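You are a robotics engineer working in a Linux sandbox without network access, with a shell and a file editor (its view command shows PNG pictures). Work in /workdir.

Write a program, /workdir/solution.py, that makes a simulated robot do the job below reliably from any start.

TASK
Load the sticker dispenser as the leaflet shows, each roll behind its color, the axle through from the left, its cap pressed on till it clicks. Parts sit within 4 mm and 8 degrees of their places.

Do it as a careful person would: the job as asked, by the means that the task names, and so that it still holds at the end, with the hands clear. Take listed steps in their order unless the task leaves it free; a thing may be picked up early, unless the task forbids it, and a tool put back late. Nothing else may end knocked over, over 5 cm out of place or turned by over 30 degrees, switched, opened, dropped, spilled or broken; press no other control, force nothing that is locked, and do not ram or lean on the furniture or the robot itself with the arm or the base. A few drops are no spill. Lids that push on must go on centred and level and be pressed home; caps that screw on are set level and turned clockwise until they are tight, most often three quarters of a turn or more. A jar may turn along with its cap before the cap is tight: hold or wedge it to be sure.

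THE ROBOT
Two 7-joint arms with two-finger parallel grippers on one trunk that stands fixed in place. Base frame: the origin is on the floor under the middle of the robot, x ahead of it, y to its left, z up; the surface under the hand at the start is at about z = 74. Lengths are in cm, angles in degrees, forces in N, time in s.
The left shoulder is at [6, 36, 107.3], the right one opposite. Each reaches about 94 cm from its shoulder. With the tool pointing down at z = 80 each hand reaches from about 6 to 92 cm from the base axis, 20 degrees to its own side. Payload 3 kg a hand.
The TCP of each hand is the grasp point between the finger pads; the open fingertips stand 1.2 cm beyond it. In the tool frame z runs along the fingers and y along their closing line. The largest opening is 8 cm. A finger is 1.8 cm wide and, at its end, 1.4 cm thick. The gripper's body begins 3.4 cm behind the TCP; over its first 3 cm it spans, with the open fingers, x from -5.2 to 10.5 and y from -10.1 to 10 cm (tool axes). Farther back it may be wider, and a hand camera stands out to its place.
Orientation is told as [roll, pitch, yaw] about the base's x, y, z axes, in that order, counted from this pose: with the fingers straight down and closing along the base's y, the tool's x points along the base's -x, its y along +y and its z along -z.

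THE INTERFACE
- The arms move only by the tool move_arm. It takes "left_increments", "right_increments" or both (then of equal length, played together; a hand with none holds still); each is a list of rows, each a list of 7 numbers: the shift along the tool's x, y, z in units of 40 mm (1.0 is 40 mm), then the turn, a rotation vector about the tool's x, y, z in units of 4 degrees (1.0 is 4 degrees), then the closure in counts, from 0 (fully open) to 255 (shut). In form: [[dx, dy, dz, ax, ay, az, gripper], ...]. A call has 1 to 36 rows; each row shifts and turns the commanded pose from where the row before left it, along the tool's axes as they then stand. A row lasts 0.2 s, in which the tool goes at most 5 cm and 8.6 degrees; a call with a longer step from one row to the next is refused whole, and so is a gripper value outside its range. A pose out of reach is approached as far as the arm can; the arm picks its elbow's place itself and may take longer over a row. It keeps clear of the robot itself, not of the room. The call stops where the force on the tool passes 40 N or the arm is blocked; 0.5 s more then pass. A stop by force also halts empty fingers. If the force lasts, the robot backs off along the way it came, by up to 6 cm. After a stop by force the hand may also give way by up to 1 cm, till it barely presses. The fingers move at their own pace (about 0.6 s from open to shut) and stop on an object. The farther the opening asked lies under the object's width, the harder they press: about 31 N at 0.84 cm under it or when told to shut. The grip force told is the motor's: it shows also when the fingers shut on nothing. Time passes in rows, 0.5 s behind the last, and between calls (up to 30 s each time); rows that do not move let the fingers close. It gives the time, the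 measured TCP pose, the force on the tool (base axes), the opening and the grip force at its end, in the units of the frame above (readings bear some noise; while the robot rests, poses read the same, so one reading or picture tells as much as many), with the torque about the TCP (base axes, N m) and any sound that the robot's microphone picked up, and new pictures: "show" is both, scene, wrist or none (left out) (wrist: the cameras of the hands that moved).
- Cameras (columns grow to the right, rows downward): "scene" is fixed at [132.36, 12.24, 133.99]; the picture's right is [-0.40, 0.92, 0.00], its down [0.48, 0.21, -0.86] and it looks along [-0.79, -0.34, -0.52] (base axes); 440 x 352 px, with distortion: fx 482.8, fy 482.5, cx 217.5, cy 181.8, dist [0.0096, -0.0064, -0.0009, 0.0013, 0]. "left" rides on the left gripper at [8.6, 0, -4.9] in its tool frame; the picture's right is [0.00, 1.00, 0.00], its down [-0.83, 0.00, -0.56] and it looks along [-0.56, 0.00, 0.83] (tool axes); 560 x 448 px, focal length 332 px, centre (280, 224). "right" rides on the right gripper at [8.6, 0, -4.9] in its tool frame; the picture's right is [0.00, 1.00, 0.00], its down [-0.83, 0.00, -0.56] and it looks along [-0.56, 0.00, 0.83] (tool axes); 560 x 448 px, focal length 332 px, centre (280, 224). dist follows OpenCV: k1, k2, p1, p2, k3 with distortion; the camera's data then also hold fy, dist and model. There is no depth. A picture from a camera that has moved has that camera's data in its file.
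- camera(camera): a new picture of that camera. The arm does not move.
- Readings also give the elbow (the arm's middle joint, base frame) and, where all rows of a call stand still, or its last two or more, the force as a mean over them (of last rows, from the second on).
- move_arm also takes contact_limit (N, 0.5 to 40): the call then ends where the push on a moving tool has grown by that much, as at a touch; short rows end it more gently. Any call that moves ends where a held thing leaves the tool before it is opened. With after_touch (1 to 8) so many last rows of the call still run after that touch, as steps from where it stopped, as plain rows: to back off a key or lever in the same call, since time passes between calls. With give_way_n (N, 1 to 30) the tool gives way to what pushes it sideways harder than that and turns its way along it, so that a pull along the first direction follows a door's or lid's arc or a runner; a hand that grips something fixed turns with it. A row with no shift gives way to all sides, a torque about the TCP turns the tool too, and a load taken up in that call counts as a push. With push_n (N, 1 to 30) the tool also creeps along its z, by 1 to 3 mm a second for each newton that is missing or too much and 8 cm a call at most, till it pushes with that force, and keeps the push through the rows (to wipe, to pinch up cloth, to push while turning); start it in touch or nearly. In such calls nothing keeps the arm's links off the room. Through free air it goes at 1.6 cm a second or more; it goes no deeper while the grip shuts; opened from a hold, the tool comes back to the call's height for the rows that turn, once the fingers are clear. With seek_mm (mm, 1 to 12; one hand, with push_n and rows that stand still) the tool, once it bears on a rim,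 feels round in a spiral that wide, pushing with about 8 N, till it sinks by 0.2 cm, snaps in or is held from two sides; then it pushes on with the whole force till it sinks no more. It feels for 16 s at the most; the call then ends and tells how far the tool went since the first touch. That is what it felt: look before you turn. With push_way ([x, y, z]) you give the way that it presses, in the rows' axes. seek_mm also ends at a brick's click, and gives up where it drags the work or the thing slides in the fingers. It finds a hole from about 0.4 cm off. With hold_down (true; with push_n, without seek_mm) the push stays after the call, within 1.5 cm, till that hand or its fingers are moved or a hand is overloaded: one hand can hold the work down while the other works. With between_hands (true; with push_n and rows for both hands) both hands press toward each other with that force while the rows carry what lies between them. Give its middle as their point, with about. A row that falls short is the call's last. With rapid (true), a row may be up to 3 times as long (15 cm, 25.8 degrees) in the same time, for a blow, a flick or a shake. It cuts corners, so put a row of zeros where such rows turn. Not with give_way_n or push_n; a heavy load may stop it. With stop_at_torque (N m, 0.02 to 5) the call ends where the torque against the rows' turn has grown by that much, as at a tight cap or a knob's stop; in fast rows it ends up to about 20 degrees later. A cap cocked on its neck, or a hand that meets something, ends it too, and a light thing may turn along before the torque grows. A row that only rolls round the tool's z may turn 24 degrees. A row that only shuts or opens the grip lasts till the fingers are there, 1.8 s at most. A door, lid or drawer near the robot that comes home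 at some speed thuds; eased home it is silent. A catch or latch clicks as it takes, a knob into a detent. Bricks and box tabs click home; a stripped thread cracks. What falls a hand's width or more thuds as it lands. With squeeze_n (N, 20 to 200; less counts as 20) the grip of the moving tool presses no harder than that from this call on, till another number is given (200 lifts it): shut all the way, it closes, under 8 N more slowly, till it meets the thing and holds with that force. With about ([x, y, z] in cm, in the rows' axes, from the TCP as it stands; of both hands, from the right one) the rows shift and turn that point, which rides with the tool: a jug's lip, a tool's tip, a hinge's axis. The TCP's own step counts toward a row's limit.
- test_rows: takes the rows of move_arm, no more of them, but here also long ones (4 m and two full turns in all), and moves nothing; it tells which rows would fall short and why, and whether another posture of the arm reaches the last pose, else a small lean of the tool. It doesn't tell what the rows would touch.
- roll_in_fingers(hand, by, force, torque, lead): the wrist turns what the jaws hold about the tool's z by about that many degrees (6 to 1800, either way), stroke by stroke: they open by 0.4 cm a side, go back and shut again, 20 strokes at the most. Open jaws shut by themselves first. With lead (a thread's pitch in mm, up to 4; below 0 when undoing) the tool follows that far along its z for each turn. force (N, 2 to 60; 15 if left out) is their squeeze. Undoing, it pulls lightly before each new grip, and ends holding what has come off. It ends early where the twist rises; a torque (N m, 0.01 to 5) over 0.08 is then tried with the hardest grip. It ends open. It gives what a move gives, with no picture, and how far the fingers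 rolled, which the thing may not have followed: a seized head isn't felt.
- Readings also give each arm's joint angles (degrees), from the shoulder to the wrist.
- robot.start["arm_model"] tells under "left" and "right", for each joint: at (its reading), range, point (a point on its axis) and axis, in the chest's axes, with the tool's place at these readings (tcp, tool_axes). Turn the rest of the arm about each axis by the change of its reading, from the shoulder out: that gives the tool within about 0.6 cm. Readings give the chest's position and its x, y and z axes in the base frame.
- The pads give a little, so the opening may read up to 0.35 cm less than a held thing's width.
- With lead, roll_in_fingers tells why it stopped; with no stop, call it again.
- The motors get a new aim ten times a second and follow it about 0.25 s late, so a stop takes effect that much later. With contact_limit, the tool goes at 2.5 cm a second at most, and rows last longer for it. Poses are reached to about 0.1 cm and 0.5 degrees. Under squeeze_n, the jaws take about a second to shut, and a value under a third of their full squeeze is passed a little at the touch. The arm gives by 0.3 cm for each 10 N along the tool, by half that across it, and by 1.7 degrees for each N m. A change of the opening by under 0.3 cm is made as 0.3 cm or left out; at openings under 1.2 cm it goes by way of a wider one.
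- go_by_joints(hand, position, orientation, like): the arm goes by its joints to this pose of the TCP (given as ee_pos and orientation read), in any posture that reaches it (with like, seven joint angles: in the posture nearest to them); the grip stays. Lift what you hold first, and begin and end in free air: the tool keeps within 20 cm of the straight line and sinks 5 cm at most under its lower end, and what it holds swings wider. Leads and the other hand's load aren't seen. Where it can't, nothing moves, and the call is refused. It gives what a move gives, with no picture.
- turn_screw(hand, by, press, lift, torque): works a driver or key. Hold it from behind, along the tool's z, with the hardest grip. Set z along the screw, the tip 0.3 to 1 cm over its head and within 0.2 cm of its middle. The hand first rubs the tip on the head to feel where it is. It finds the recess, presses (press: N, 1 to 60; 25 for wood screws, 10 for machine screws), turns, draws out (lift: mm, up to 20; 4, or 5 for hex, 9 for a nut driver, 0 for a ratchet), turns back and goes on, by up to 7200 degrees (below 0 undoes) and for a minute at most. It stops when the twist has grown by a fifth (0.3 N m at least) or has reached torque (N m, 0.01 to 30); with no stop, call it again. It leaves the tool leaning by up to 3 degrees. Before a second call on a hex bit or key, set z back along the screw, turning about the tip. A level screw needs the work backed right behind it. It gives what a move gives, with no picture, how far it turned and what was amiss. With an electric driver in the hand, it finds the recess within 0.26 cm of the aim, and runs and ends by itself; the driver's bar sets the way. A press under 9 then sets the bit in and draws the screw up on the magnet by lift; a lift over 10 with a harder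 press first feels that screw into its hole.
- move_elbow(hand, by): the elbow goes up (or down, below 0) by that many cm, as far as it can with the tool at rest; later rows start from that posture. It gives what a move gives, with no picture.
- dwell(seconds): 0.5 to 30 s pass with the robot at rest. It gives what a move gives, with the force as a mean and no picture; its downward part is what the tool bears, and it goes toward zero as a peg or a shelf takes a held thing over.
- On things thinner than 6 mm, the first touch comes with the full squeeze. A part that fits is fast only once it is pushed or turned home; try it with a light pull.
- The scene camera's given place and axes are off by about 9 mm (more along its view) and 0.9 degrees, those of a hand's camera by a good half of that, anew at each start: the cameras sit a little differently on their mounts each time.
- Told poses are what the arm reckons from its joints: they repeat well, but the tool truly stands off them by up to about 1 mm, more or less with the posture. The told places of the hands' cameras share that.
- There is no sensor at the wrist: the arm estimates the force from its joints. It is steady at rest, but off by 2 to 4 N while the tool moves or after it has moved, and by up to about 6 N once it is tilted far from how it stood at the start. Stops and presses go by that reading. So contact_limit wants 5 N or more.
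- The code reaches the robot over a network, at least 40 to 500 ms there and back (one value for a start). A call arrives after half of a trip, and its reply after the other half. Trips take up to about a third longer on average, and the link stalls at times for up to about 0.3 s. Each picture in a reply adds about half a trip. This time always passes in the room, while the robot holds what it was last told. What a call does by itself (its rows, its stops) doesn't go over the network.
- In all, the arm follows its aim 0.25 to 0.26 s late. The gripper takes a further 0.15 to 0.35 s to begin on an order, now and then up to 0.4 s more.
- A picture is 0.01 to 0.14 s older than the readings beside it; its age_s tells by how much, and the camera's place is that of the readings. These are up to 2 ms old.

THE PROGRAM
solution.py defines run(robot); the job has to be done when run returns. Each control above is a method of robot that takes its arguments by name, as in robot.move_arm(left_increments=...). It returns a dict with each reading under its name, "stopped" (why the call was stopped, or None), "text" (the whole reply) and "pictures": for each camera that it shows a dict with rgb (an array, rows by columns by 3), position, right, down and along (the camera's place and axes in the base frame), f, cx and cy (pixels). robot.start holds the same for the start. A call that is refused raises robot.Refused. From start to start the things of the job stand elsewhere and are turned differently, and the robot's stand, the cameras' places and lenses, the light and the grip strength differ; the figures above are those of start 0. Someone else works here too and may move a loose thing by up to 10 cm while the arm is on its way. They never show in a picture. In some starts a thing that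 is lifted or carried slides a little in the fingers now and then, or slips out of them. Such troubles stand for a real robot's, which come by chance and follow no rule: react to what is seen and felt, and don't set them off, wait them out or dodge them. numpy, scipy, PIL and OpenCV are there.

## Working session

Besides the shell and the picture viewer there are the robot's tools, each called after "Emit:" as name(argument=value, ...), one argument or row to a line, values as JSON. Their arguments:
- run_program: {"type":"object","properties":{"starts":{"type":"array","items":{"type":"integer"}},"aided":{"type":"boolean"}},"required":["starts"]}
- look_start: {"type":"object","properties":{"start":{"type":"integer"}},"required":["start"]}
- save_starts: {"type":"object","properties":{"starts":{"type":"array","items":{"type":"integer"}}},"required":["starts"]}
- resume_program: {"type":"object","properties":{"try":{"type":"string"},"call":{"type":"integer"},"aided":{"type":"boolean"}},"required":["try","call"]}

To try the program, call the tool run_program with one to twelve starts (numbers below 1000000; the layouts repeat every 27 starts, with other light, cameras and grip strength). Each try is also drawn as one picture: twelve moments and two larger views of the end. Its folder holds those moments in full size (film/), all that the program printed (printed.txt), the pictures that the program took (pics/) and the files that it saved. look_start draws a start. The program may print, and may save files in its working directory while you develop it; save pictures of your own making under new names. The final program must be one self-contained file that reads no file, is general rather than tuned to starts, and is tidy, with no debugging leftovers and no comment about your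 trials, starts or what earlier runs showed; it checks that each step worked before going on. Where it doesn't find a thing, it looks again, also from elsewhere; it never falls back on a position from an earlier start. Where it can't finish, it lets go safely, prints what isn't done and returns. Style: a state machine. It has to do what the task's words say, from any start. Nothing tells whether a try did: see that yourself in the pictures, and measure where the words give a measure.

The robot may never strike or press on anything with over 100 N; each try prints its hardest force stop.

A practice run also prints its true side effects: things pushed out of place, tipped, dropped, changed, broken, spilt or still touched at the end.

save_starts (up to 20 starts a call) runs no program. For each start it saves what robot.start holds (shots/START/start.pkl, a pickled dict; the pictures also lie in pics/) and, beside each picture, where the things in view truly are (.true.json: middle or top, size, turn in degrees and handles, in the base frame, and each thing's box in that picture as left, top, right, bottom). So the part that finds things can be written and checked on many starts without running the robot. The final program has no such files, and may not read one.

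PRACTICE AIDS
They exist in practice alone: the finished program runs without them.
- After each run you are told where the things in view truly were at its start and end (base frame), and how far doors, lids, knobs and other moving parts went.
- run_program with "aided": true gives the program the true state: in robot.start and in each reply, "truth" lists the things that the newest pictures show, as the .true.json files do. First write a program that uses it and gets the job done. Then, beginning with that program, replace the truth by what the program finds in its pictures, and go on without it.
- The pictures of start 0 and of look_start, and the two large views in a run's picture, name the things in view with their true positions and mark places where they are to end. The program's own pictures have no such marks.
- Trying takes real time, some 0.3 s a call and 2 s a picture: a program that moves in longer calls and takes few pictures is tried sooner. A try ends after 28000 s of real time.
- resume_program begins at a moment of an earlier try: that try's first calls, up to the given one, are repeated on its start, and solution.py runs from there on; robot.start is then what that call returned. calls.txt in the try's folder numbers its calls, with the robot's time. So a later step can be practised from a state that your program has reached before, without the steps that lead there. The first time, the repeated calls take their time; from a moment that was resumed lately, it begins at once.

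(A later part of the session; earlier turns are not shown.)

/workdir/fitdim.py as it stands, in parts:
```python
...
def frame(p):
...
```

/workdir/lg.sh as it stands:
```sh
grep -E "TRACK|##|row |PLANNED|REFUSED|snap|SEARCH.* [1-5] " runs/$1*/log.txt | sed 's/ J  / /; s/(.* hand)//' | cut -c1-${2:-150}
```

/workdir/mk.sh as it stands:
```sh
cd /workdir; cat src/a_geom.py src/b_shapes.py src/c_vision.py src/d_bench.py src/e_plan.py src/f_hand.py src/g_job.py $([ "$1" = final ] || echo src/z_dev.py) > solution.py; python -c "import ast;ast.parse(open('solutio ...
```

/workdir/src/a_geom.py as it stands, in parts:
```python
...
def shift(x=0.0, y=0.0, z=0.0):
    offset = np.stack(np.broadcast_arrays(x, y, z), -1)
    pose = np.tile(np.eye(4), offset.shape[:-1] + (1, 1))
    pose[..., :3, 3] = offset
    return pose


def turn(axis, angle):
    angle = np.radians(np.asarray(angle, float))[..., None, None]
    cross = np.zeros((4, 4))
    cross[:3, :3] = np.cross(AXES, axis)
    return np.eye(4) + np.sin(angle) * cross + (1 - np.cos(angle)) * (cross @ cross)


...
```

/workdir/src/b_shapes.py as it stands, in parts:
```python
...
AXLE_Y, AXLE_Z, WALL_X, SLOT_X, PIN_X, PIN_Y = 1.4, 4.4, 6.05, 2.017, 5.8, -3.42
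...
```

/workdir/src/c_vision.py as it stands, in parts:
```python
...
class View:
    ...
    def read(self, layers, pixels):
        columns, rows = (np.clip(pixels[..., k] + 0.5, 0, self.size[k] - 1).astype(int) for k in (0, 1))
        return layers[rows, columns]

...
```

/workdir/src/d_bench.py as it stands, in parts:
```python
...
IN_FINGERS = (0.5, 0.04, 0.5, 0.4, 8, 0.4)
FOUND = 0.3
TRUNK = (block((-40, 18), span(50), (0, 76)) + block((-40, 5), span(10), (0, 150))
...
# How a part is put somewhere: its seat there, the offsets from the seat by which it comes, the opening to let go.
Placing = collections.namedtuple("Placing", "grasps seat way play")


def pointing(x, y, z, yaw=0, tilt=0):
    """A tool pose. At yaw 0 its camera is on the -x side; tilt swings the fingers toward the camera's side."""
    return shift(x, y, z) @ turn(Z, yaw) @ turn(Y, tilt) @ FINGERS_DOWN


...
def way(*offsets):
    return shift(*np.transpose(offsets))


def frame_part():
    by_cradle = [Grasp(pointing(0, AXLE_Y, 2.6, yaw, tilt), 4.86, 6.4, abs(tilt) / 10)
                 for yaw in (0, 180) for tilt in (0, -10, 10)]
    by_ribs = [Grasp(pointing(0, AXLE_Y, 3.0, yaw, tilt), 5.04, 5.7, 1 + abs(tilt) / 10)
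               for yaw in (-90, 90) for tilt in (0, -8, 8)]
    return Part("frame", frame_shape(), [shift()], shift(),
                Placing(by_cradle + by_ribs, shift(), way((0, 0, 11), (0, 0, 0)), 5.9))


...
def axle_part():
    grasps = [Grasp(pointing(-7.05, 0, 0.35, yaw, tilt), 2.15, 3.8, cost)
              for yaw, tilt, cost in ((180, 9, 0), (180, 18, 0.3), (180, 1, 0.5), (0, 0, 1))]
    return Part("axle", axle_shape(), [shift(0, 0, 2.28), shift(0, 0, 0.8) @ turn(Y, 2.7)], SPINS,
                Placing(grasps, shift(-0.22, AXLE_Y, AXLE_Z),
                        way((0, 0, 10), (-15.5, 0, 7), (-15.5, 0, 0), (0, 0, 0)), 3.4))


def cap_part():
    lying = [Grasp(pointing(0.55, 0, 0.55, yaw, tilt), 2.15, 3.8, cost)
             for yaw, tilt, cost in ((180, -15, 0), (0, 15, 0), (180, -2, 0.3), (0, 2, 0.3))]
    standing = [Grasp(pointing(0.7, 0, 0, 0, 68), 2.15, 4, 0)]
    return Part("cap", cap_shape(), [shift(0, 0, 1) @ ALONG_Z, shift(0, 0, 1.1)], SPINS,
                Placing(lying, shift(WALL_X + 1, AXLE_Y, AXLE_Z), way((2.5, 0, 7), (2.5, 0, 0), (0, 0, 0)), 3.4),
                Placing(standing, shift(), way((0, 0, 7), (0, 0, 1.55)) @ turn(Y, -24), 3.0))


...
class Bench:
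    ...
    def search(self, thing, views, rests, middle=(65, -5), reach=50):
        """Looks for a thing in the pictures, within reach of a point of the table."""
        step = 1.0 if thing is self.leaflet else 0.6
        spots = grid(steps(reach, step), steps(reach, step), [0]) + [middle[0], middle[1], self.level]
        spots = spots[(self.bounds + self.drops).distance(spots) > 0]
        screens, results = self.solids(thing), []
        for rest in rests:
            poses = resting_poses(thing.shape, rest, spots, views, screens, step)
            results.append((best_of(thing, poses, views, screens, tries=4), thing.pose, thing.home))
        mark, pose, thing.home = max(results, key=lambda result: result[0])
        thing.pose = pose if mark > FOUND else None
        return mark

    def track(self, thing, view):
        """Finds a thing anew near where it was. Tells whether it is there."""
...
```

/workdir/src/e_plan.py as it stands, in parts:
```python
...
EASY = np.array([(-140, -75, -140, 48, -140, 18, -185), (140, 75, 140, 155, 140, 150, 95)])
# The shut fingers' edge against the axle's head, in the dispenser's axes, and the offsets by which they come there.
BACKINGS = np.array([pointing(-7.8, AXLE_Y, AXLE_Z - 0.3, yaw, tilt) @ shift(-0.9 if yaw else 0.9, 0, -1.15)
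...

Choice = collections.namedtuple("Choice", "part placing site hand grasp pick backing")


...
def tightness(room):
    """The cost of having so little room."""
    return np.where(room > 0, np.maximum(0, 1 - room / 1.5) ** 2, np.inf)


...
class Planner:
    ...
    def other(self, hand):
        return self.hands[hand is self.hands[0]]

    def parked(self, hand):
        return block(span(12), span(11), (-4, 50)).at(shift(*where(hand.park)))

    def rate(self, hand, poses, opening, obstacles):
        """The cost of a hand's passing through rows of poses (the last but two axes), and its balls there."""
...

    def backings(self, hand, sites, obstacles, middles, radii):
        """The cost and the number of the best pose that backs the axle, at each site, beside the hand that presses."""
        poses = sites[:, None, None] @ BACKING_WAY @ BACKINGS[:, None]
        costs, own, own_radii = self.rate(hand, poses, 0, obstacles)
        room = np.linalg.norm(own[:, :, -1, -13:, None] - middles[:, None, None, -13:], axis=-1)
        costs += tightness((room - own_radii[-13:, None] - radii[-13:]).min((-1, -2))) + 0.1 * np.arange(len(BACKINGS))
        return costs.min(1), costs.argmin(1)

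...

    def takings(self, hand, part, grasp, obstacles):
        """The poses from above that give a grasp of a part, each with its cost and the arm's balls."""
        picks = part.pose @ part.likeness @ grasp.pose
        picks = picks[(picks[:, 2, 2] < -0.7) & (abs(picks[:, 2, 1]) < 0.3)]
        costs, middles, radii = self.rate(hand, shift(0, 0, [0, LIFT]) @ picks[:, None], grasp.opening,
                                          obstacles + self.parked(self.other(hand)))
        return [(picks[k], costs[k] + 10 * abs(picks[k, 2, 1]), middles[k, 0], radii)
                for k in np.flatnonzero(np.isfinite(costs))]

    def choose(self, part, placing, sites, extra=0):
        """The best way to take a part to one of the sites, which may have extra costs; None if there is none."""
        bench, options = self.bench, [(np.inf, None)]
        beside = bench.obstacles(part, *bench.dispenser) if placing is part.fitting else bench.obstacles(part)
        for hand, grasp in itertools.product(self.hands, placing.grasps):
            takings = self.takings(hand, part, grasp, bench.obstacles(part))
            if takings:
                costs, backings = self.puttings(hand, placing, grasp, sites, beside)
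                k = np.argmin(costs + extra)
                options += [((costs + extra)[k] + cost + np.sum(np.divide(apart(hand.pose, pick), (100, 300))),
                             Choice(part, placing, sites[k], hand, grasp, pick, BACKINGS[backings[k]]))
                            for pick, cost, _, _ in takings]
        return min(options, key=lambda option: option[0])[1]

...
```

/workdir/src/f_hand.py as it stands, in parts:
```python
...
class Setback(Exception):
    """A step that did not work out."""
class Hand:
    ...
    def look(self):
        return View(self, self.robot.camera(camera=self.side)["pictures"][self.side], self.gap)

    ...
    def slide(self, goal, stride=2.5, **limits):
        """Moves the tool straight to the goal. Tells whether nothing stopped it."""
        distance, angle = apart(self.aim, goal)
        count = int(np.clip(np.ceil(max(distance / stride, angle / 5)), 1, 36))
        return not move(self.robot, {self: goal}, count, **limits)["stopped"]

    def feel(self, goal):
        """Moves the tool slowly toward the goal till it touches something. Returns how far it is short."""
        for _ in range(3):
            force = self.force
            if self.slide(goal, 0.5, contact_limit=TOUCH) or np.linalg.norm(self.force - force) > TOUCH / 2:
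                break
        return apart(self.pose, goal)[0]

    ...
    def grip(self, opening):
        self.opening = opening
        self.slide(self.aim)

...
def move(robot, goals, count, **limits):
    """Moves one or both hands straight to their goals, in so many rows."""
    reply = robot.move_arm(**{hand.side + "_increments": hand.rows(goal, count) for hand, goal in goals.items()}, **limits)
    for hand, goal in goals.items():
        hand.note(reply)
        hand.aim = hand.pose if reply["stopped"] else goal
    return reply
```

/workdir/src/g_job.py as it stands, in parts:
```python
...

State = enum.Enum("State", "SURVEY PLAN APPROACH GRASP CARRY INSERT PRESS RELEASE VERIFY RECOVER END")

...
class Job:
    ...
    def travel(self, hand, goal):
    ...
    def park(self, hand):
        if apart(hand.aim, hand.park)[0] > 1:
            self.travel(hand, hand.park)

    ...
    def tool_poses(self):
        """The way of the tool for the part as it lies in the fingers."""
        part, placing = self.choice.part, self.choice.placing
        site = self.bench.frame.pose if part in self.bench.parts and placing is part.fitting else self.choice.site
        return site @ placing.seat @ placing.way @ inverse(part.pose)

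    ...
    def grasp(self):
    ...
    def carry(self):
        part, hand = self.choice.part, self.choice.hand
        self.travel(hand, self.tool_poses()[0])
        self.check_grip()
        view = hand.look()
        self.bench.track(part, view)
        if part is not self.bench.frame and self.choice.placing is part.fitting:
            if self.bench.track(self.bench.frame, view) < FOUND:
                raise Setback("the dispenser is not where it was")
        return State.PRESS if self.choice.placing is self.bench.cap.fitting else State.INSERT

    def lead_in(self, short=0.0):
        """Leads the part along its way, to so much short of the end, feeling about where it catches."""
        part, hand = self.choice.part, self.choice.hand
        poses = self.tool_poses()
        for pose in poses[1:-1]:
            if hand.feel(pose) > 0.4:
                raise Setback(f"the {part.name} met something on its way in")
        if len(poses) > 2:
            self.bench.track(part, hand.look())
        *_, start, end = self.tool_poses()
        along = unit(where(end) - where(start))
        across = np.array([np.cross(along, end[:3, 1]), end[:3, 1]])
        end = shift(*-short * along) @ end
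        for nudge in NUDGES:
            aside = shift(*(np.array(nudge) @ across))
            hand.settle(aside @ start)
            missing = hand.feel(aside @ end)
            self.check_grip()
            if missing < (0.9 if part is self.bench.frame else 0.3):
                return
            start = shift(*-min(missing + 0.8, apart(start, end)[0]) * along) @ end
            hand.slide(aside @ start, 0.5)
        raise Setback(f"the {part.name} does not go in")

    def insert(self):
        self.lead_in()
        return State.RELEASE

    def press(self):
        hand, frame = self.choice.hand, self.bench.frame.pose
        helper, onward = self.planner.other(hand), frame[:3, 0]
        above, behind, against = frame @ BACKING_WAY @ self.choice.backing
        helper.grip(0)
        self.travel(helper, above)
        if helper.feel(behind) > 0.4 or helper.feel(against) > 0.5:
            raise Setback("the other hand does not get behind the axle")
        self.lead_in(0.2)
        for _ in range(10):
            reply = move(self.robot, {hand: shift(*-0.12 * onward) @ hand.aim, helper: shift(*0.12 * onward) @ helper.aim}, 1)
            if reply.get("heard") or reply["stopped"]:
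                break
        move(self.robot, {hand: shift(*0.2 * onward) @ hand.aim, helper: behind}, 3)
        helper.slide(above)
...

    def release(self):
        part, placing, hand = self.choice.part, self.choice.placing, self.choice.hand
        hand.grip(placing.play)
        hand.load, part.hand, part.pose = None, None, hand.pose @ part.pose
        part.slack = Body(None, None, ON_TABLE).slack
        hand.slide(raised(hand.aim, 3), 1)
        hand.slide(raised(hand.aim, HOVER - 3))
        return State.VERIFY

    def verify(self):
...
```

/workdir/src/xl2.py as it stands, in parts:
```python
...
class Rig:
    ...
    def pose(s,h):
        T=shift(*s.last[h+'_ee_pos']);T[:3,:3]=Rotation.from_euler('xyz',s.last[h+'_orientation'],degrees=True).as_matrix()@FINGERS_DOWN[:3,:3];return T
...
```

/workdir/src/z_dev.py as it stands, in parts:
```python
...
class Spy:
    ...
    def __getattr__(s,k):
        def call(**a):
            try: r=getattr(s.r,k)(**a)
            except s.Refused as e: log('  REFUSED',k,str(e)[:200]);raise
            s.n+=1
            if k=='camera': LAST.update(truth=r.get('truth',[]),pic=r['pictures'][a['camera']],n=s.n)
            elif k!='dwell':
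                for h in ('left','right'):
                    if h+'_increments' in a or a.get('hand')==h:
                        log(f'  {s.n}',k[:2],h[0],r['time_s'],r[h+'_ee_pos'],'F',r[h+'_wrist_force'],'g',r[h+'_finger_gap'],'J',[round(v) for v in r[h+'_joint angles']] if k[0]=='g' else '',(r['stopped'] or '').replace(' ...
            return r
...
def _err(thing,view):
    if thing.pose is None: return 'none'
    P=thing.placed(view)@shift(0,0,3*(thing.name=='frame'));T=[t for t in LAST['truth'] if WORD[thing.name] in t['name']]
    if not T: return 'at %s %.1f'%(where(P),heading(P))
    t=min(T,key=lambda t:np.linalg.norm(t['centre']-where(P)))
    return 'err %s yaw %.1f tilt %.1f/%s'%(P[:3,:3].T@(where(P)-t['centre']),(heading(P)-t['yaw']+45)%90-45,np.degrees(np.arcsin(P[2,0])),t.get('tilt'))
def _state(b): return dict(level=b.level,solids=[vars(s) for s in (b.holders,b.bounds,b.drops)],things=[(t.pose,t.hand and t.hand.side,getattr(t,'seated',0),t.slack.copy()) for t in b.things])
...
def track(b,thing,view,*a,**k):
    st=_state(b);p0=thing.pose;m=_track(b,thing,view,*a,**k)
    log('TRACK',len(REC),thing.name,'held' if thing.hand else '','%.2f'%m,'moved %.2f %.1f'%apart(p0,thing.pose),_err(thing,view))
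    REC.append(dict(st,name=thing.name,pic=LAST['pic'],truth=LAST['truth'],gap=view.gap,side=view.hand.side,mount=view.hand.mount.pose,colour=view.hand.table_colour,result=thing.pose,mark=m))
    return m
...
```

View /workdir/v/a.png

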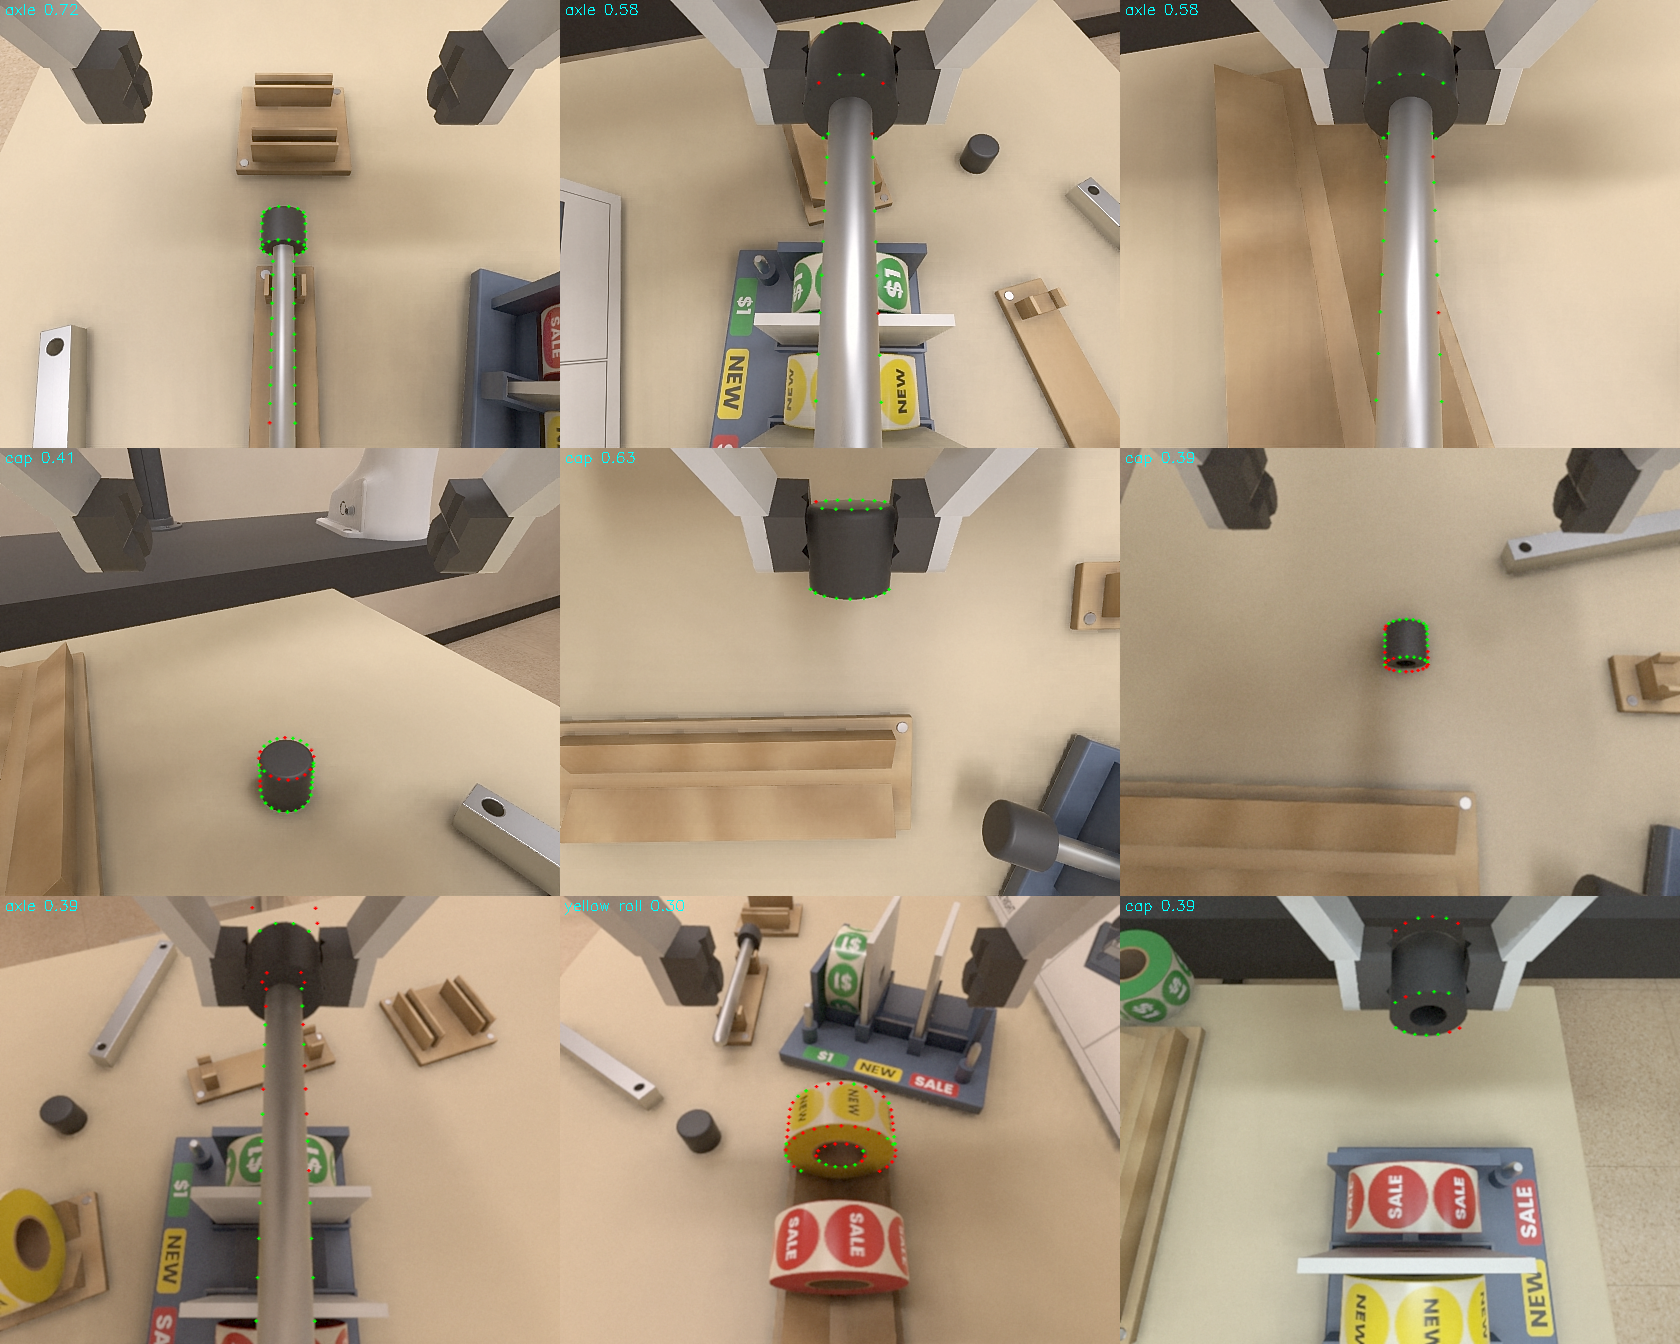

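```bash
cd /workdir; python - <<'E'
s=open('src/d_bench.py').read()
s=s.replace('''Placing = collections.namedtuple("Placing", "grasps seat way play")
''','''Placing = collections.namedtuple("Placing", "grasps seat way play backing", defaults=[None])
# How the other hand takes the thrust meanwhile: ways of its tool in the dispenser's axes, and its opening.
Backing = collections.namedtuple("Backing", "ways opening")
''')
s=s.replace('''def frame_part():''','''def backing_at(x, opening):
    """The fingertips come down outside of a point on the axle's line and move in against it."""
    tools = [pointing(0, 0, -0.3, yaw, tilt) @ shift(-0.9 if yaw else 0.9, 0, -1.15)
             for yaw, tilt in ((0, -30), (0, -15), (180, 20), (0, -2), (180, 3), (180, 40))]
    point = shift(x, AXLE_Y, AXLE_Z) @ turn(Z, 180 * (x > 0))
    return Backing(np.array([point @ way((-1.5, 0, 9), (-1.5, 0, 0), (0, 0, 0)) @ tool for tool in tools]), opening)


def frame_part():''')
s=s.replace("(-15.5, 0, 0), (0, 0, 0)), 3.4))","(-15.5, 0, 0), (0, 0, 0)), 3.4, backing_at(WALL_X + 0.1, 3)))")
s=s.replace("(2.5, 0, 0), (0, 0, 0)), 3.4),","(2.5, 0, 0), (0, 0, 0)), 3.4,\n                        backing_at(-7.8, 0)),")
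open('src/d_bench.py','w').write(s)

s=open('src/e_plan.py').read()
a=s.index("# The shut fingers' edge");b=s.index('\nChoice =')
s=s[:a]+s[b:]
a=s.index('    def backings(');b=s.index('    def takings(')
s=s[:a]+'''    def backings(self, hand, backing, sites, obstacles, middles, radii):
        """The cost and the number of the best way to back the work at each site, beside the other hand's balls."""
        costs, own, own_radii = self.rate(hand, sites[:, None, None] @ backing.ways, backing.opening, obstacles)
        room = np.linalg.norm(own[:, :, -1, -13:, None] - middles[:, None, None, -13:], axis=-1)
        costs += tightness((room - own_radii[-13:, None] - radii[-13:]).min((-1, -2)))
        return costs.min(1), costs.argmin(1)

    def puttings(self, hand, placing, grasp, sites, obstacles):
        """The cost of a placing at each site, and the number of the way by which the other hand backs it."""
        helper, poses = self.other(hand), sites[:, None] @ placing.seat @ placing.way @ grasp.pose
        costs, middles, radii = self.rate(hand, poses, placing.play, obstacles + self.parked(helper))
        backings, able = np.zeros(len(sites), int), np.isfinite(costs)
        if placing.backing:
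            more, backings[able] = self.backings(helper, placing.backing, sites[able], obstacles, middles[able, -1], radii)
            costs[able] += more
        return costs + grasp.cost, backings

'''+s[b:]
s=s.replace("BACKINGS[backings[k]]","backings[k]")
open('src/e_plan.py','w').write(s)

s=open('src/g_job.py').read()
s=s.replace('''        return State.PRESS if self.choice.placing is self.bench.cap.fitting else State.INSERT
''','''        return State.BACK_UP if self.choice.placing.backing else State.INSERT

    def backing_poses(self):
        return self.bench.frame.pose @ self.choice.placing.backing.ways[self.choice.backing]

    def back_up(self):
        helper = self.planner.other(self.choice.hand)
        above, behind, against = self.backing_poses()
        self.travel(self.choice.hand, self.tool_poses()[1])
        helper.grip(self.choice.placing.backing.opening)
        self.travel(helper, above)
        if helper.feel(behind) > 0.4 or helper.feel(against) > 0.5:
            raise Setback("the other hand does not get behind the dispenser")
        return State.INSERT
''')
s=s.replace("CARRY INSERT PRESS","CARRY BACK_UP INSERT PRESS")
a=s.index('    def insert(');b=s.index('    def release(')
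s=s[:a]+'''    def insert(self):
        pressed = self.choice.placing is self.bench.cap.fitting
        self.lead_in(0.2 * pressed)
        return State.PRESS if pressed else State.RELEASE

    def press(self):
        hand, onward = self.choice.hand, self.bench.frame.pose[:3, 0]
        helper = self.planner.other(hand)
        for _ in range(10):
            reply = move(self.robot, {hand: shift(*-0.12 * onward) @ hand.aim, helper: shift(*0.12 * onward) @ helper.aim}, 1)
            if reply.get("heard") or reply["stopped"]:
                break
        move(self.robot, {hand: shift(*0.2 * onward) @ hand.aim, helper: shift(*-0.5 * onward) @ helper.aim}, 2)
        if not reply.get("heard"):
            raise Setback("the cap does not click")
        return State.RELEASE

'''+s[b:]
s=s.replace('''        hand.grip(placing.play)
''','''        hand.grip(placing.play)
        if placing.backing:
            helper, (above, behind, _) = self.planner.other(hand), self.backing_poses()
            helper.slide(behind)
            helper.slide(above)
            self.park(helper)
''')
s=s.replace("((2.5, 0, 7), (2.5, 0, 0)","((2.5, 0, 7), (2.5, 0, 0)")
s=s.replace("""        self.travel(self.choice.hand, self.tool_poses()[1])
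""","""        self.choice.hand.slide(self.tool_poses()[-3])
""")
s=s.replace("for pose in poses[1:-1]:","for pose in poses[-2:-1]:")
s=s.replace("""        if len(poses) > 2:
            self.bench.track(part, hand.look())
""","")
open('src/g_job.py','w').write(s)
s=open('src/z_dev.py').read()
s=s.replace("st=_state(b);p0=thing.pose;m=","st=_state(b);p0=thing.pose;e0=_err(thing,view) if thing.hand else '';m=")
s=s.replace("_err(thing,view))\n    REC","_err(thing,view),'PRIOR '+e0 if e0 else '')\n    REC")
s=s.replace("    return m\nBench.track","    if thing.hand: thing.pose=p0\n    return m\nBench.track")
s=s.replace("the commanded pose is now the measured',''","the commanded pose is now the measured','').replace(\"; the commanded pose now lies on the row's line\",''")
open('src/z_dev.py','w').write(s)
E
sed -i 's/^FOUND = 0.3/FOUND = 0.2/' src/d_bench.py
sh mk.sh; (OMP_NUM_THREADS=1 python t11.py $(seq 100 113) >v/o1 2>&1 &  OMP_NUM_THREADS=1 python t11.py $(seq 114 126) >v/o2 2>&1; wait); cat v/o1 v/o2 | awk '{printf "%s %s %s %s %s | ", $1,$2,$3,$(NF-1),$NF}'; grep -c -E "NONE|NOTURN|none" v/o1 v/o2
```

```text
100 9+5s 4.4 r0:1.0 l0:0.3 | 101 11+3s 3.1 l0:0.6 l0:0.2 | 102 7+5s 2.6 r1:0.9 r0:0.3 | 103 7+4s 6.6 l2:2.0 r0:0.2 | 104 7+5s 2.6 r1:0.8 l0:0.3 | 105 10+5s 6.5 r1:0.6 r0:0.3 | 106 11+4s 2.3 l0:0.7 l0:0.4 | 107 3+4s 4.5 r0:0.7 r3:0.2 | 108 10+4s 4.8 l0:0.9 r1:1.6 | 109 12+4s 2.7 r1:1.0 l0:0.3 | 110 8+5s 3.5 r1:0.9 r3:0.3 | 111 11+5s 3.1 l0:1.7 r3:0.3 | 112 8+5s 5.1 l2:0.8 r1:1.6 | 113 10+5s 5.1 l0:0.9 l1:1.4 | 114 13+5s 3.4 l0:0.6 l0:0.3 | 115 11+5s 2.9 r1:0.7 r0:0.3 | 116 10+5s 1.8 r1:0.8 l3:0.2 | 117 9+4s 3.7 l0:0.7 r2:1.8 | 118 8+5s 2.6 r1:0.8 r0:0.3 | 119 5+4s 8.2 r0:0.9 r0:0.2 | 120 7+4s 5.5 r1:0.9 l1:1.4 | 121 11+4s 1.8 r1:0.7 l0:0.3 | 122 9+4s 2.5 r1:1.2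 l0:0.3 | 123 10+4s 2.5 r1:0.8 l0:0.3 | 124 13+5s 2.0 r1:0.7 l3:0.4 | 125 4+4s 5.3 r0:1.7 l0:0.2 | 126 7+5s 5.8 r1:0.6 l0:0.3 | v/o1:0
v/o2:0
```

Emit:
run_program(
  starts=[102,104,107,113,119,125],
  aided=true,
)

```text
start 102: the program ran to its end; ended at 529 s after 300 calls; force stops 0; side effects: none; picture: runs/018_start102/film.png
truly, at the start (base frame, cm): dispenser frame middle [58.3, -20.4, 77.0], turned 75.0 degrees; green sticker roll middle [32.9, -14.5, 77.7], turned -37.0 degrees; yellow sticker roll middle [44.8, -15.0, 77.7], turned -38.0 degrees; red sticker roll middle [38.9, -14.7, 77.7], turned -36.0 degrees; spacer plate middle [78.4, -8.5, 78.3], turned 177.0 degrees; spacer plate middle [73.9, -8.3, 78.3], turned 177.0 degrees; dispenser axle middle [61.2, -7.1, 76.3], turned -93.0 degrees; guide bar middle [41.8, 2.4, 74.7], turned 87.0 degrees; axle cap middle [49.0, -1.1, 75.0], turned 101.0 degrees; leaflet middle [62.0, -41.6, 87.3], turned 177.0 degrees
truly, at the end (base frame, cm): dispenser frame middle [58.4, -18.2, 77.0], turned -15.0 degrees; green sticker roll middle [54.9, -15.8, 78.3], turned -105.0 degrees; yellow sticker roll middle [58.8, -16.9, 78.4], turned 75.0 degrees; red sticker roll middle [62.7, -17.9, 78.3], turned 75.0 degrees; spacer plate middle [60.6, -17.4, 78.9], turned 165.0 degrees; spacer plate middle [56.8, -16.4, 78.9], turned -15.0 degrees; dispenser axle middle [58.6, -16.8, 78.3], turned 75.0 degrees; guide bar middle [57.5, -21.5, 77.3], turned -15.0 degrees; axle cap middle [65.6, -18.7, 78.3], turned -105.0 degrees
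The dispenser is loaded.

start 104: the program ran to its end; ended at 427 s after 225 calls; force stops 0; side effects: none; picture: runs/018_start104/film.png
truly, at the start (base frame, cm): dispenser frame middle [62.9, -20.4, 77.0], turned -153.0 degrees; green sticker roll middle [33.2, -15.9, 77.7], turned -34.0 degrees; yellow sticker roll middle [45.2, -15.6, 77.7], turned -34.0 degrees; red sticker roll middle [39.2, -15.8, 77.7], turned -33.0 degrees; spacer plate middle [78.3, -7.0, 78.3], turned -179.0 degrees; spacer plate middle [73.8, -7.1, 78.3], turned -179.0 degrees; dispenser axle middle [61.0, -6.7, 76.3], turned -89.0 degrees; guide bar middle [56.6, 2.0, 74.7], turned -165.0 degrees; axle cap middle [46.1, -5.4, 75.0], turned 140.0 degrees; leaflet middle [64.1, -39.9, 87.3], turned -179.0 degrees
truly, at the end (base frame, cm): dispenser frame middle [58.1, -18.0, 77.0], turned -15.0 degrees; green sticker roll middle [54.7, -15.6, 78.3], turned -105.0 degrees; yellow sticker roll middle [58.5, -16.6, 78.4], turned 75.0 degrees; red sticker roll middle [62.3, -17.6, 78.3], turned 75.0 degrees; spacer plate middle [56.5, -16.1, 78.9], turned -15.0 degrees; spacer plate middle [60.3, -17.1, 78.9], turned -15.0 degrees; dispenser axle middle [58.3, -16.6, 78.3], turned 75.0 degrees; guide bar middle [57.2, -21.2, 77.3], turned -15.0 degrees; axle cap middle [42.0, -9.1, 75.0], turned 141.0 degrees
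Setback in GRASP: the cap is not in the fingers
The dispenser is loaded.

start 107: the program ran to its end; ended at 431 s after 273 calls; force stops 0; side effects: sticker cap is still touched; picture: runs/018_start107/film.png
truly, at the start (base frame, cm): dispenser frame middle [81.8, 5.7, 77.0], turned -16.0 degrees; green sticker roll middle [77.3, -22.4, 77.7], turned 53.0 degrees; yellow sticker roll middle [77.8, -10.4, 77.7], turned 53.0 degrees; red sticker roll middle [77.5, -16.4, 77.7], turned 54.0 degrees; spacer plate middle [71.0, 23.1, 78.3], turned -92.0 degrees; spacer plate middle [70.8, 18.6, 78.3], turned -92.0 degrees; dispenser axle middle [69.8, 5.9, 76.3], turned -2.0 degrees; guide bar middle [61.2, -13.4, 74.7], turned -77.0 degrees; axle cap middle [68.5, -14.1, 75.0], turned -125.0 degrees; cherry lip balm middle [58.2, 49.4, 80.6], turned -92.0 degrees; cherry lip balm middle [64.2, 49.2, 80.6], turned -92.0 degrees; apricot lip balm middle [70.2, 48.9, 80.6], turned -92.0 degrees; apricot lip balm middle [76.2, 48.7, 80.6], turned -92.0 degrees
truly, at the end (base frame, cm): dispenser frame middle [60.0, 2.3, 77.0], turned -90.0 degrees; yellow sticker roll middle [61.4, 2.3, 78.3], turned 0.0 degrees; red sticker roll middle [61.4, -1.8, 78.3], turned -180.0 degrees; spacer plate middle [61.3, 4.3, 78.9], turned -89.0 degrees; spacer plate middle [61.4, 0.3, 78.9], turned -90.0 degrees; dispenser axle middle [61.4, 2.6, 78.3], turned 0.0 degrees; guide bar middle [61.2, -13.4, 74.7], turned -77.0 degrees; axle cap middle [77.6, 0.1, 77.4], turned 163.0 degrees; leaflet middle [103.6, 4.3, 87.3], turned -92.0 degrees
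Setback in INSERT: the cap does not go in
Not in place: cap, guide bar

start 113: the program ran to its end; ended at 355 s after 243 calls; force stops 0; side effects: sticker frame is still touched; sticker axle is still touched; picture: runs/018_start113/film.png
truly, at the start (base frame, cm): dispenser frame middle [62.1, -21.3, 77.0], turned -113.0 degrees; green sticker roll middle [38.9, -15.6, 77.7], turned -38.0 degrees; yellow sticker roll middle [50.9, -16.4, 77.7], turned -38.0 degrees; red sticker roll middle [44.9, -16.0, 77.7], turned -37.0 degrees; spacer plate middle [84.5, -10.4, 78.3], turned 177.0 degrees; spacer plate middle [80.1, -10.1, 78.3], turned 177.0 degrees; dispenser axle middle [67.3, -8.7, 76.3], turned -93.0 degrees; guide bar middle [60.3, 1.3, 74.7], turned -128.0 degrees; axle cap middle [53.2, -7.7, 75.0], turned 167.0 degrees; leaflet middle [68.5, -45.2, 87.3], turned 176.0 degrees
truly, at the end (base frame, cm): dispenser frame middle [51.2, 1.7, 77.0], turned -15.0 degrees; green sticker roll middle [47.7, 4.1, 78.3], turned -105.0 degrees; yellow sticker roll middle [51.6, 3.0, 78.3], turned -105.0 degrees; red sticker roll middle [55.6, 1.9, 78.3], turned -105.0 degrees; spacer plate middle [84.5, -10.4, 78.3], turned 176.0 degrees; spacer plate middle [49.6, 3.6, 78.9], turned 165.0 degrees; dispenser axle middle [37.6, 6.4, 77.5], turned 116.0 degrees; guide bar middle [61.1, 1.0, 74.7], turned -119.0 degrees; axle cap middle [53.2, -7.7, 75.0], turned 167.0 degrees
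Setback in GRASP: the right plate is not in the fingers
Setback in INSERT: the axle does not go in
Not in place: axle, cap, guide bar

start 119: the program ran to its end; ended at 451 s after 309 calls; force stops 0; side effects: none; picture: runs/018_start119/film.png
truly, at the start (base frame, cm): dispenser frame middle [70.8, -18.8, 77.0], turned 4.0 degrees; green sticker roll middle [41.7, -13.0, 77.7], turned -34.0 degrees; yellow sticker roll middle [53.7, -12.7, 77.7], turned -34.0 degrees; red sticker roll middle [47.7, -12.9, 77.7], turned -33.0 degrees; spacer plate middle [86.7, -4.0, 78.3], turned -179.0 degrees; spacer plate middle [82.2, -4.1, 78.3], turned -179.0 degrees; dispenser axle middle [69.4, -3.8, 76.3], turned -89.0 degrees; guide bar middle [43.6, -1.7, 74.7], turned -176.0 degrees; axle cap middle [63.9, 4.9, 75.0], turned 70.0 degrees; leaflet middle [65.5, -38.8, 87.3], turned 179.0 degrees
truly, at the end (base frame, cm): dispenser frame middle [65.9, -17.9, 77.0], turned -30.0 degrees; green sticker roll middle [63.1, -14.7, 78.3], turned -120.0 degrees; yellow sticker roll middle [66.8, -16.8, 78.3], turned 60.0 degrees; red sticker roll middle [70.0, -18.7, 78.3], turned 60.0 degrees; spacer plate middle [68.4, -17.7, 78.9], turned -30.0 degrees; spacer plate middle [64.9, -15.8, 78.9], turned -30.0 degrees; dispenser axle middle [66.5, -16.6, 78.3], turned -120.0 degrees; guide bar middle [64.3, -20.9, 77.3], turned -30.0 degrees; axle cap middle [72.8, -20.3, 78.3], turned 60.0 degrees
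The dispenser is loaded.

start 125: the program ran to its end; ended at 411 s after 276 calls; force stops 0; side effects: sticker bar is still touched; picture: runs/018_start125/film.png
truly, at the start (base frame, cm): dispenser frame middle [78.8, -5.8, 77.0], turned 43.0 degrees; green sticker roll middle [52.5, -20.6, 77.7], turned 3.0 degrees; yellow sticker roll middle [61.9, -13.2, 77.7], turned 3.0 degrees; red sticker roll middle [57.2, -16.9, 77.7], turned 4.0 degrees; spacer plate middle [83.1, 13.6, 78.3], turned -142.0 degrees; spacer plate middle [79.6, 10.8, 78.3], turned -142.0 degrees; dispenser axle middle [69.2, 3.4, 76.3], turned -52.0 degrees; guide bar middle [54.7, 6.2, 74.7], turned -164.0 degrees; axle cap middle [55.2, -2.7, 75.0], turned 22.0 degrees; leaflet middle [86.2, -24.7, 87.3], turned -138.0 degrees
truly, at the end (base frame, cm): dispenser frame middle [46.0, -5.9, 77.0], turned -60.0 degrees; green sticker roll middle [45.2, -1.7, 78.4], turned 30.0 degrees; yellow sticker roll middle [47.3, -5.4, 78.3], turned -150.0 degrees; red sticker roll middle [49.3, -8.7, 78.3], turned -150.0 degrees; spacer plate middle [48.2, -7.0, 78.9], turned -60.0 degrees; spacer plate middle [46.2, -3.5, 78.9], turned 120.0 degrees; dispenser axle middle [47.1, -5.1, 78.3], turned 30.0 degrees; guide bar middle [43.0, -7.7, 85.5], turned 120.0 degrees; axle cap middle [50.8, -11.4, 78.3], turned 30.0 degrees
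Setback in CARRY: the dispenser is not where it was
Not in place: guide bar
```

```bash
cd /workdir; for r in 102 104 107 113 119 125; do echo $r; grep -E "held " runs/018_start$r/log.txt | grep TRACK | sed -E 's/TRACK //; s/ held//; s/ moved [0-9.]+ [0-9.]+//; s/ yaw [-0-9.]+//g; s/err //g; s/ +/ /g; s/ tilt//g; s/left |right |guide | roll//' ; done | cut -c1-100; sh lg.sh 018_start107 130 | tail -22 | cut -c1-110;  sh lg.sh 018_start104 130 | grep -B3 "##" | head -5
```

```text
102
1 frame 0.14 [-0.31 0.16 -0.33] 0.0/0 PRIOR [-0.31 0.16 -0.33] 0.0/0
4 plate 0.34 [ 0.11 -0.12 -0.03] -2.4/0 PRIOR [ 0.13 -0.11 -0.31] 0.2/0
9 plate 0.28 [0.09 0.06 0.24] -2.8/1 PRIOR [ 0.18 0.05 -0.26] -0.3/1
14 green 0.46 [ 0.12 -0.18 -0.02] -0.7/89 PRIOR [ 0.21 -0.16 -0.31] -0.5/89
19 yellow 0.34 [ 0.13 -0.13 -0.04] -1.0/89 PRIOR [ 0.2 -0.12 -0.29] -0.4/89
24 red 0.43 [-0.15 0.09 -0.07] 0.0/90 PRIOR [-0.25 0.08 -0.39] -0.2/90
29 axle 0.50 [-0.07 0.16 -3.51] -22.7/90 PRIOR [-0.36 0.2 -0.4 ] -0.1/90
34 cap 0.62 [ 0.08 -0.11 -0.18] 22.5/66 PRIOR [-0.1 -0.11 -0.36] 24.0/66
37 cap 0.31 [ 1.13 0.05 -1.23] 5.2/90 PRIOR [ 0.17 0.05 -0.19] -0.1/90
42 bar 0.41 [0.03 0.1 0.16] -0.3/0 PRIOR [ 0.04 0.1 -0.1 ] -0.1/0
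104
1 frame 0.10 [-0.04 -0.06 -0.2 ] -0.2/0 PRIOR [-0.04 -0.06 -0.2 ] -0.2/0
4 plate 0.38 [ 0.03 -0. 0.08] -2.3/0 PRIOR [-0.12 0.01 -0.12] 0.0/0
9 plate 0.39 [ 0.05 -0. 0.1 ] 2.0/0 PRIOR [ 0.12 -0.02 -0.13] 0.0/0
14 green 0.38 [ 0.17 -0.09 0.06] -2.4/90 PRIOR [ 0.24 -0.09 -0.28] 0.2/90
19 yellow 0.36 [ 0.15 -0.12 -0.06] 0.3/90 PRIOR [ 0.27 -0.11 -0.35] -0.1/90
24 red 0.42 [-0.14 0.11 -0.11] -0.3/90 PRIOR [-0.27 0.1 -0.4 ] -0.2/90
29 axle 0.57 [-0.28 0.22 -0.04] 2.0/90 PRIOR [-0.29 0.23 -0.57] 0.3/90
35 bar 0.33 [ 0.13 -0.17 -0.16] 0.5/1 PRIOR [ 0.17 -0.16 -0.34] 0.0/1
107
1 frame 0.06 [ 0.33 -0.09 -0.13] 0.2/1 PRIOR [ 0.33 -0.09 -0.13] 0.2/1
4 plate 0.40 [ 0.25 -0.11 0.13] -2.6/0 PRIOR [ 0.39 -0.11 -0.35] -0.3/0
9 plate 0.44 [ 0.19 -0.2 0.09] -2.3/0 PRIOR [ 0.15 -0.19 -0.26] -0.4/0
14 green 0.40 [-0.06 -0.07 0.1 ] 0.1/90 PRIOR [-0.14 -0.08 -0.36] -0.1/90
19 yellow 0.31 [-0.1 -0.01 0.07] 0.7/90 PRIOR [-0.1 -0.02 -0.25] -0.1/90
24 red 0.31 [-0.13 -0.01 0.09] 0.6/90 PRIOR [-0.18 -0.02 -0.25] 0.4/90
29 axle 0.38 [ 0.37 -0.21 -0.13] 0.2/90 PRIOR [ 0.4 -0.22 -0.35] 0.2/90
34 cap 0.62 [ 0. -0.11 -0.17] 21.1/66 PRIOR [-0.33 -0.1 -0.51] 23.9/66
113
1 frame 0.14 [-0.03 -0.06 -0.21] -0.1/0 PRIOR [-0.03 -0.06 -0.21] -0.1/0
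4 plate 0.41 [ 0.01 -0.04 0.03] 0.2/0 PRIOR [ 0.05 -0.04 -0.11] 0.2/0
10 green 0.44 [ 0.15 -0.18 -0.03] 0.2/90 PRIOR [ 0.31 -0.18 -0.3 ] 0.4/90
15 yellow 0.34 [ 0.18 -0.18 -0.04] -0.6/90 PRIOR [ 0.3 -0.18 -0.36] -0.1/90
20 red 0.36 [ 0.16 -0.13 0.03] -0.3/90 PRIOR [ 0.25 -0.13 -0.3 ] -0.4/90
25 axle 0.62 [-0.98 -0.15 -2.41] -11.8/94 PRIOR [-0.09 -0.02 0.01] -0.4/94
119
1 frame 0.10 [ 0.01 -0.03 -0.03] -0.2/1 PRIOR [ 0.01 -0.03 -0.03] -0.2/1
4 plate 0.42 [-0.03 -0.02 0.08] 2.3/0 PRIOR [ 0.06 -0. -0.13] -0.1/0
9 plate 0.48 [0.01 0.04 0.03] -0.0/0 PRIOR [-0.08 0.06 0.01] 0.0/0
14 green 0.48 [ 0.15 -0.2 -0. ] -1.0/89 PRIOR [ 0.3 -0.19 -0.26] -0.3/89
19 yellow 0.34 [ 0.04 0.01 -0.02] -1.0/90 PRIOR [-0.11 0.02 -0.17] -0.1/90
24 red 0.27 [-0.01 0.05 0.16] -2.6/90 PRIOR [ 0.06 0.05 -0.13] -0.7/90
29 axle 0.31 [-0.81 -0.19 -0.67] -11.4/90 PRIOR [ 0.4 -0.19 -0.57] -0.3/90
34 cap 0.63 [ 0.05 -0.19 -0.24] 22.6/65 PRIOR [-0.28 -0.19 -0.53] 24.2/65
37 cap 0.55 [-0.47 0. -0.04] 10.0/87 PRIOR [-0.25 -0.02 -0.27] -0.2/87
42 bar 0.35 [ 0.04 0.05 -0.01] -0.5/0 PRIOR [-0.05 0.06 -0.04] -0.2/0
125
1 frame 0.12 [-0.08 0.03 -0.02] 0.2/0 PRIOR [-0.08 0.03 -0.02] 0.2/0
4 plate 0.35 [ 0.15 -0.18 -0.21] 2.0/0 PRIOR [ 0.2 -0.18 -0.18] -0.2/0
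9 plate 0.35 [ 0.09 -0.18 -0.17] 2.3/0 PRIOR [ 0.22 -0.19 -0.21] -0.1/0
14 green 0.31 [-0.32 -0.14 0.4 ] 4.1/90 PRIOR [ 0.17 -0.16 -0.25] -0.3/90
19 yellow 0.31 [ 0.19 -0.18 0.02] -3.2/90 PRIOR [ 0.21 -0.18 -0.19] -0.2/90
24 red 0.28 [-0.28 -0.15 0.41] 3.8/90 PRIOR [ 0.23 -0.19 -0.21] -0.2/90
29 axle 0.36 [ 0.42 -0.23 0.16] 2.6/90 PRIOR [ 0.29 -0.24 -0.35] -0.1/90
34 cap 0.46 [-0.05 -0.12 -0.41] 23.9/66 PRIOR [-0.34 -0.13 -0.36] 24.1/66
37 cap 0.44 [ 0.08 -0.01 -0.17] 17.5/87 PRIOR [-0.17 -0.01 -0.27] -0.1/87
42 bar 0.30 [ 0.02 0. -0.12] 1.4/0 PRIOR [-0.05 0.02 -0.3 ] 0.2/0
PLANNED red roll right  1 [ 77.67 -16.37  78.12] -> [59.95  2.38 73.99] -90 0s
TRACK 23 red roll  0.33 moved 0.24 1.2 err [-0.25  0.05 -0.19] yaw 33.0 tilt 0.0/90 
TRACK 24 red roll held 0.31 moved 0.34 0.4 err [-0.13 -0.01  0.09] yaw 25.3 tilt 0.6/90 PRIOR err [-0.18 -0.02
TRACK 25 frame  0.31 moved 0.05 0.1 err [-0.15 -0.05 -0.  ] yaw 0.2 tilt 0.2/0 
TRACK 26 frame  0.36 moved 0.01 0.1 err [-0.14 -0.06 -0.01] yaw 0.1 tilt 0.2/0 
TRACK 27 red roll  0.34 moved 0.25 0.1 err [ 0.02 -0.04  0.17] yaw -0.0 tilt 0.1/90 
PLANNED axle left  3 [70.06 12.98 76.45] -> [59.95  2.43 73.99] -90 0s
TRACK 28 axle  0.62 moved 0.37 0.4 err [ 0.32 -0.1  -0.23] yaw 0.2 tilt -0.0/90 
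TRACK 29 axle held 0.38 moved 0.22 0.1 err [ 0.37 -0.21 -0.13] yaw 0.1 tilt 0.2/90 PRIOR err [ 0.4  -0.22 -0.3
TRACK 30 frame  0.40 moved 0.42 0.5 err [ 0.27 -0.08 -0.15] yaw 0.6 tilt 0.1/0 
TRACK 31 frame  0.44 moved 0.04 0.2 err [ 0.25 -0.12 -0.15] yaw 0.7 tilt -0.1/0 
TRACK 32 axle  0.51 moved 0.21 0.9 err [ 0.16  0.   -0.05] yaw 1.6 tilt -0.1/90 
PLANNED cap left turn 0 [ 68.63 -14.05  75.49] -> [78.    0.   73.82] -150 1s
TRACK 33 cap  0.44 moved 0.51 6.0 err [-0.29 -0.08 -0.4 ] yaw 34.8 tilt 90.0/0 
TRACK 34 cap held 0.62 moved 0.47 2.8 err [ 0.   -0.11 -0.17] yaw -43.9 tilt 21.1/66 PRIOR err [-0.33 -0.1  -0
  235 mo l 381.0 [77.37, -0.47, 76.35] F [0.4, 0.4, 0.1] g 2.21 row 4 : the arm was blocked one 
  239 mo l 386.3 [77.59, -0.27, 76.38] F [-0.4, -0.2, 0.3] g 2.21 row 4 : the arm was blocked one 
  249 mo l 398.9 [77.39, -0.22, 76.35] F [-0.6, -0.6, 0.3] g 2.21 row 4 : the arm was blocked one 
  260 mo l 413.2 [77.71, -0.47, 76.57] F [-0.7, 0.4, -0.9] g 2.21 row 4 : the arm was blocked (forearm on some
  266 mo l 421.5 [77.9, -0.99, 76.69] F [-0.6, 0.7, -0.8] g 2.21 row 4 : the arm was blocked (forearm on somet
## Setback in INSERT: the cap does not go in
## Not in place: cap, guide bar
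TRACK 32 axle  0.42 moved 0.25 0.1 err [-0.45  0.16 -0.09] yaw -0.1 tilt 0.1/90 
PLANNED cap left turn 0 [46.08 -5.36 75.71] -> [45.   -6.   73.82] 90 1s
TRACK 33 cap  0.45 moved 0.25 4.0 err [-0.06  0.02 -0.24] yaw 21.3 tilt 90.0/0 
## Setback in GRASP: the cap is not in the fingers
--
```

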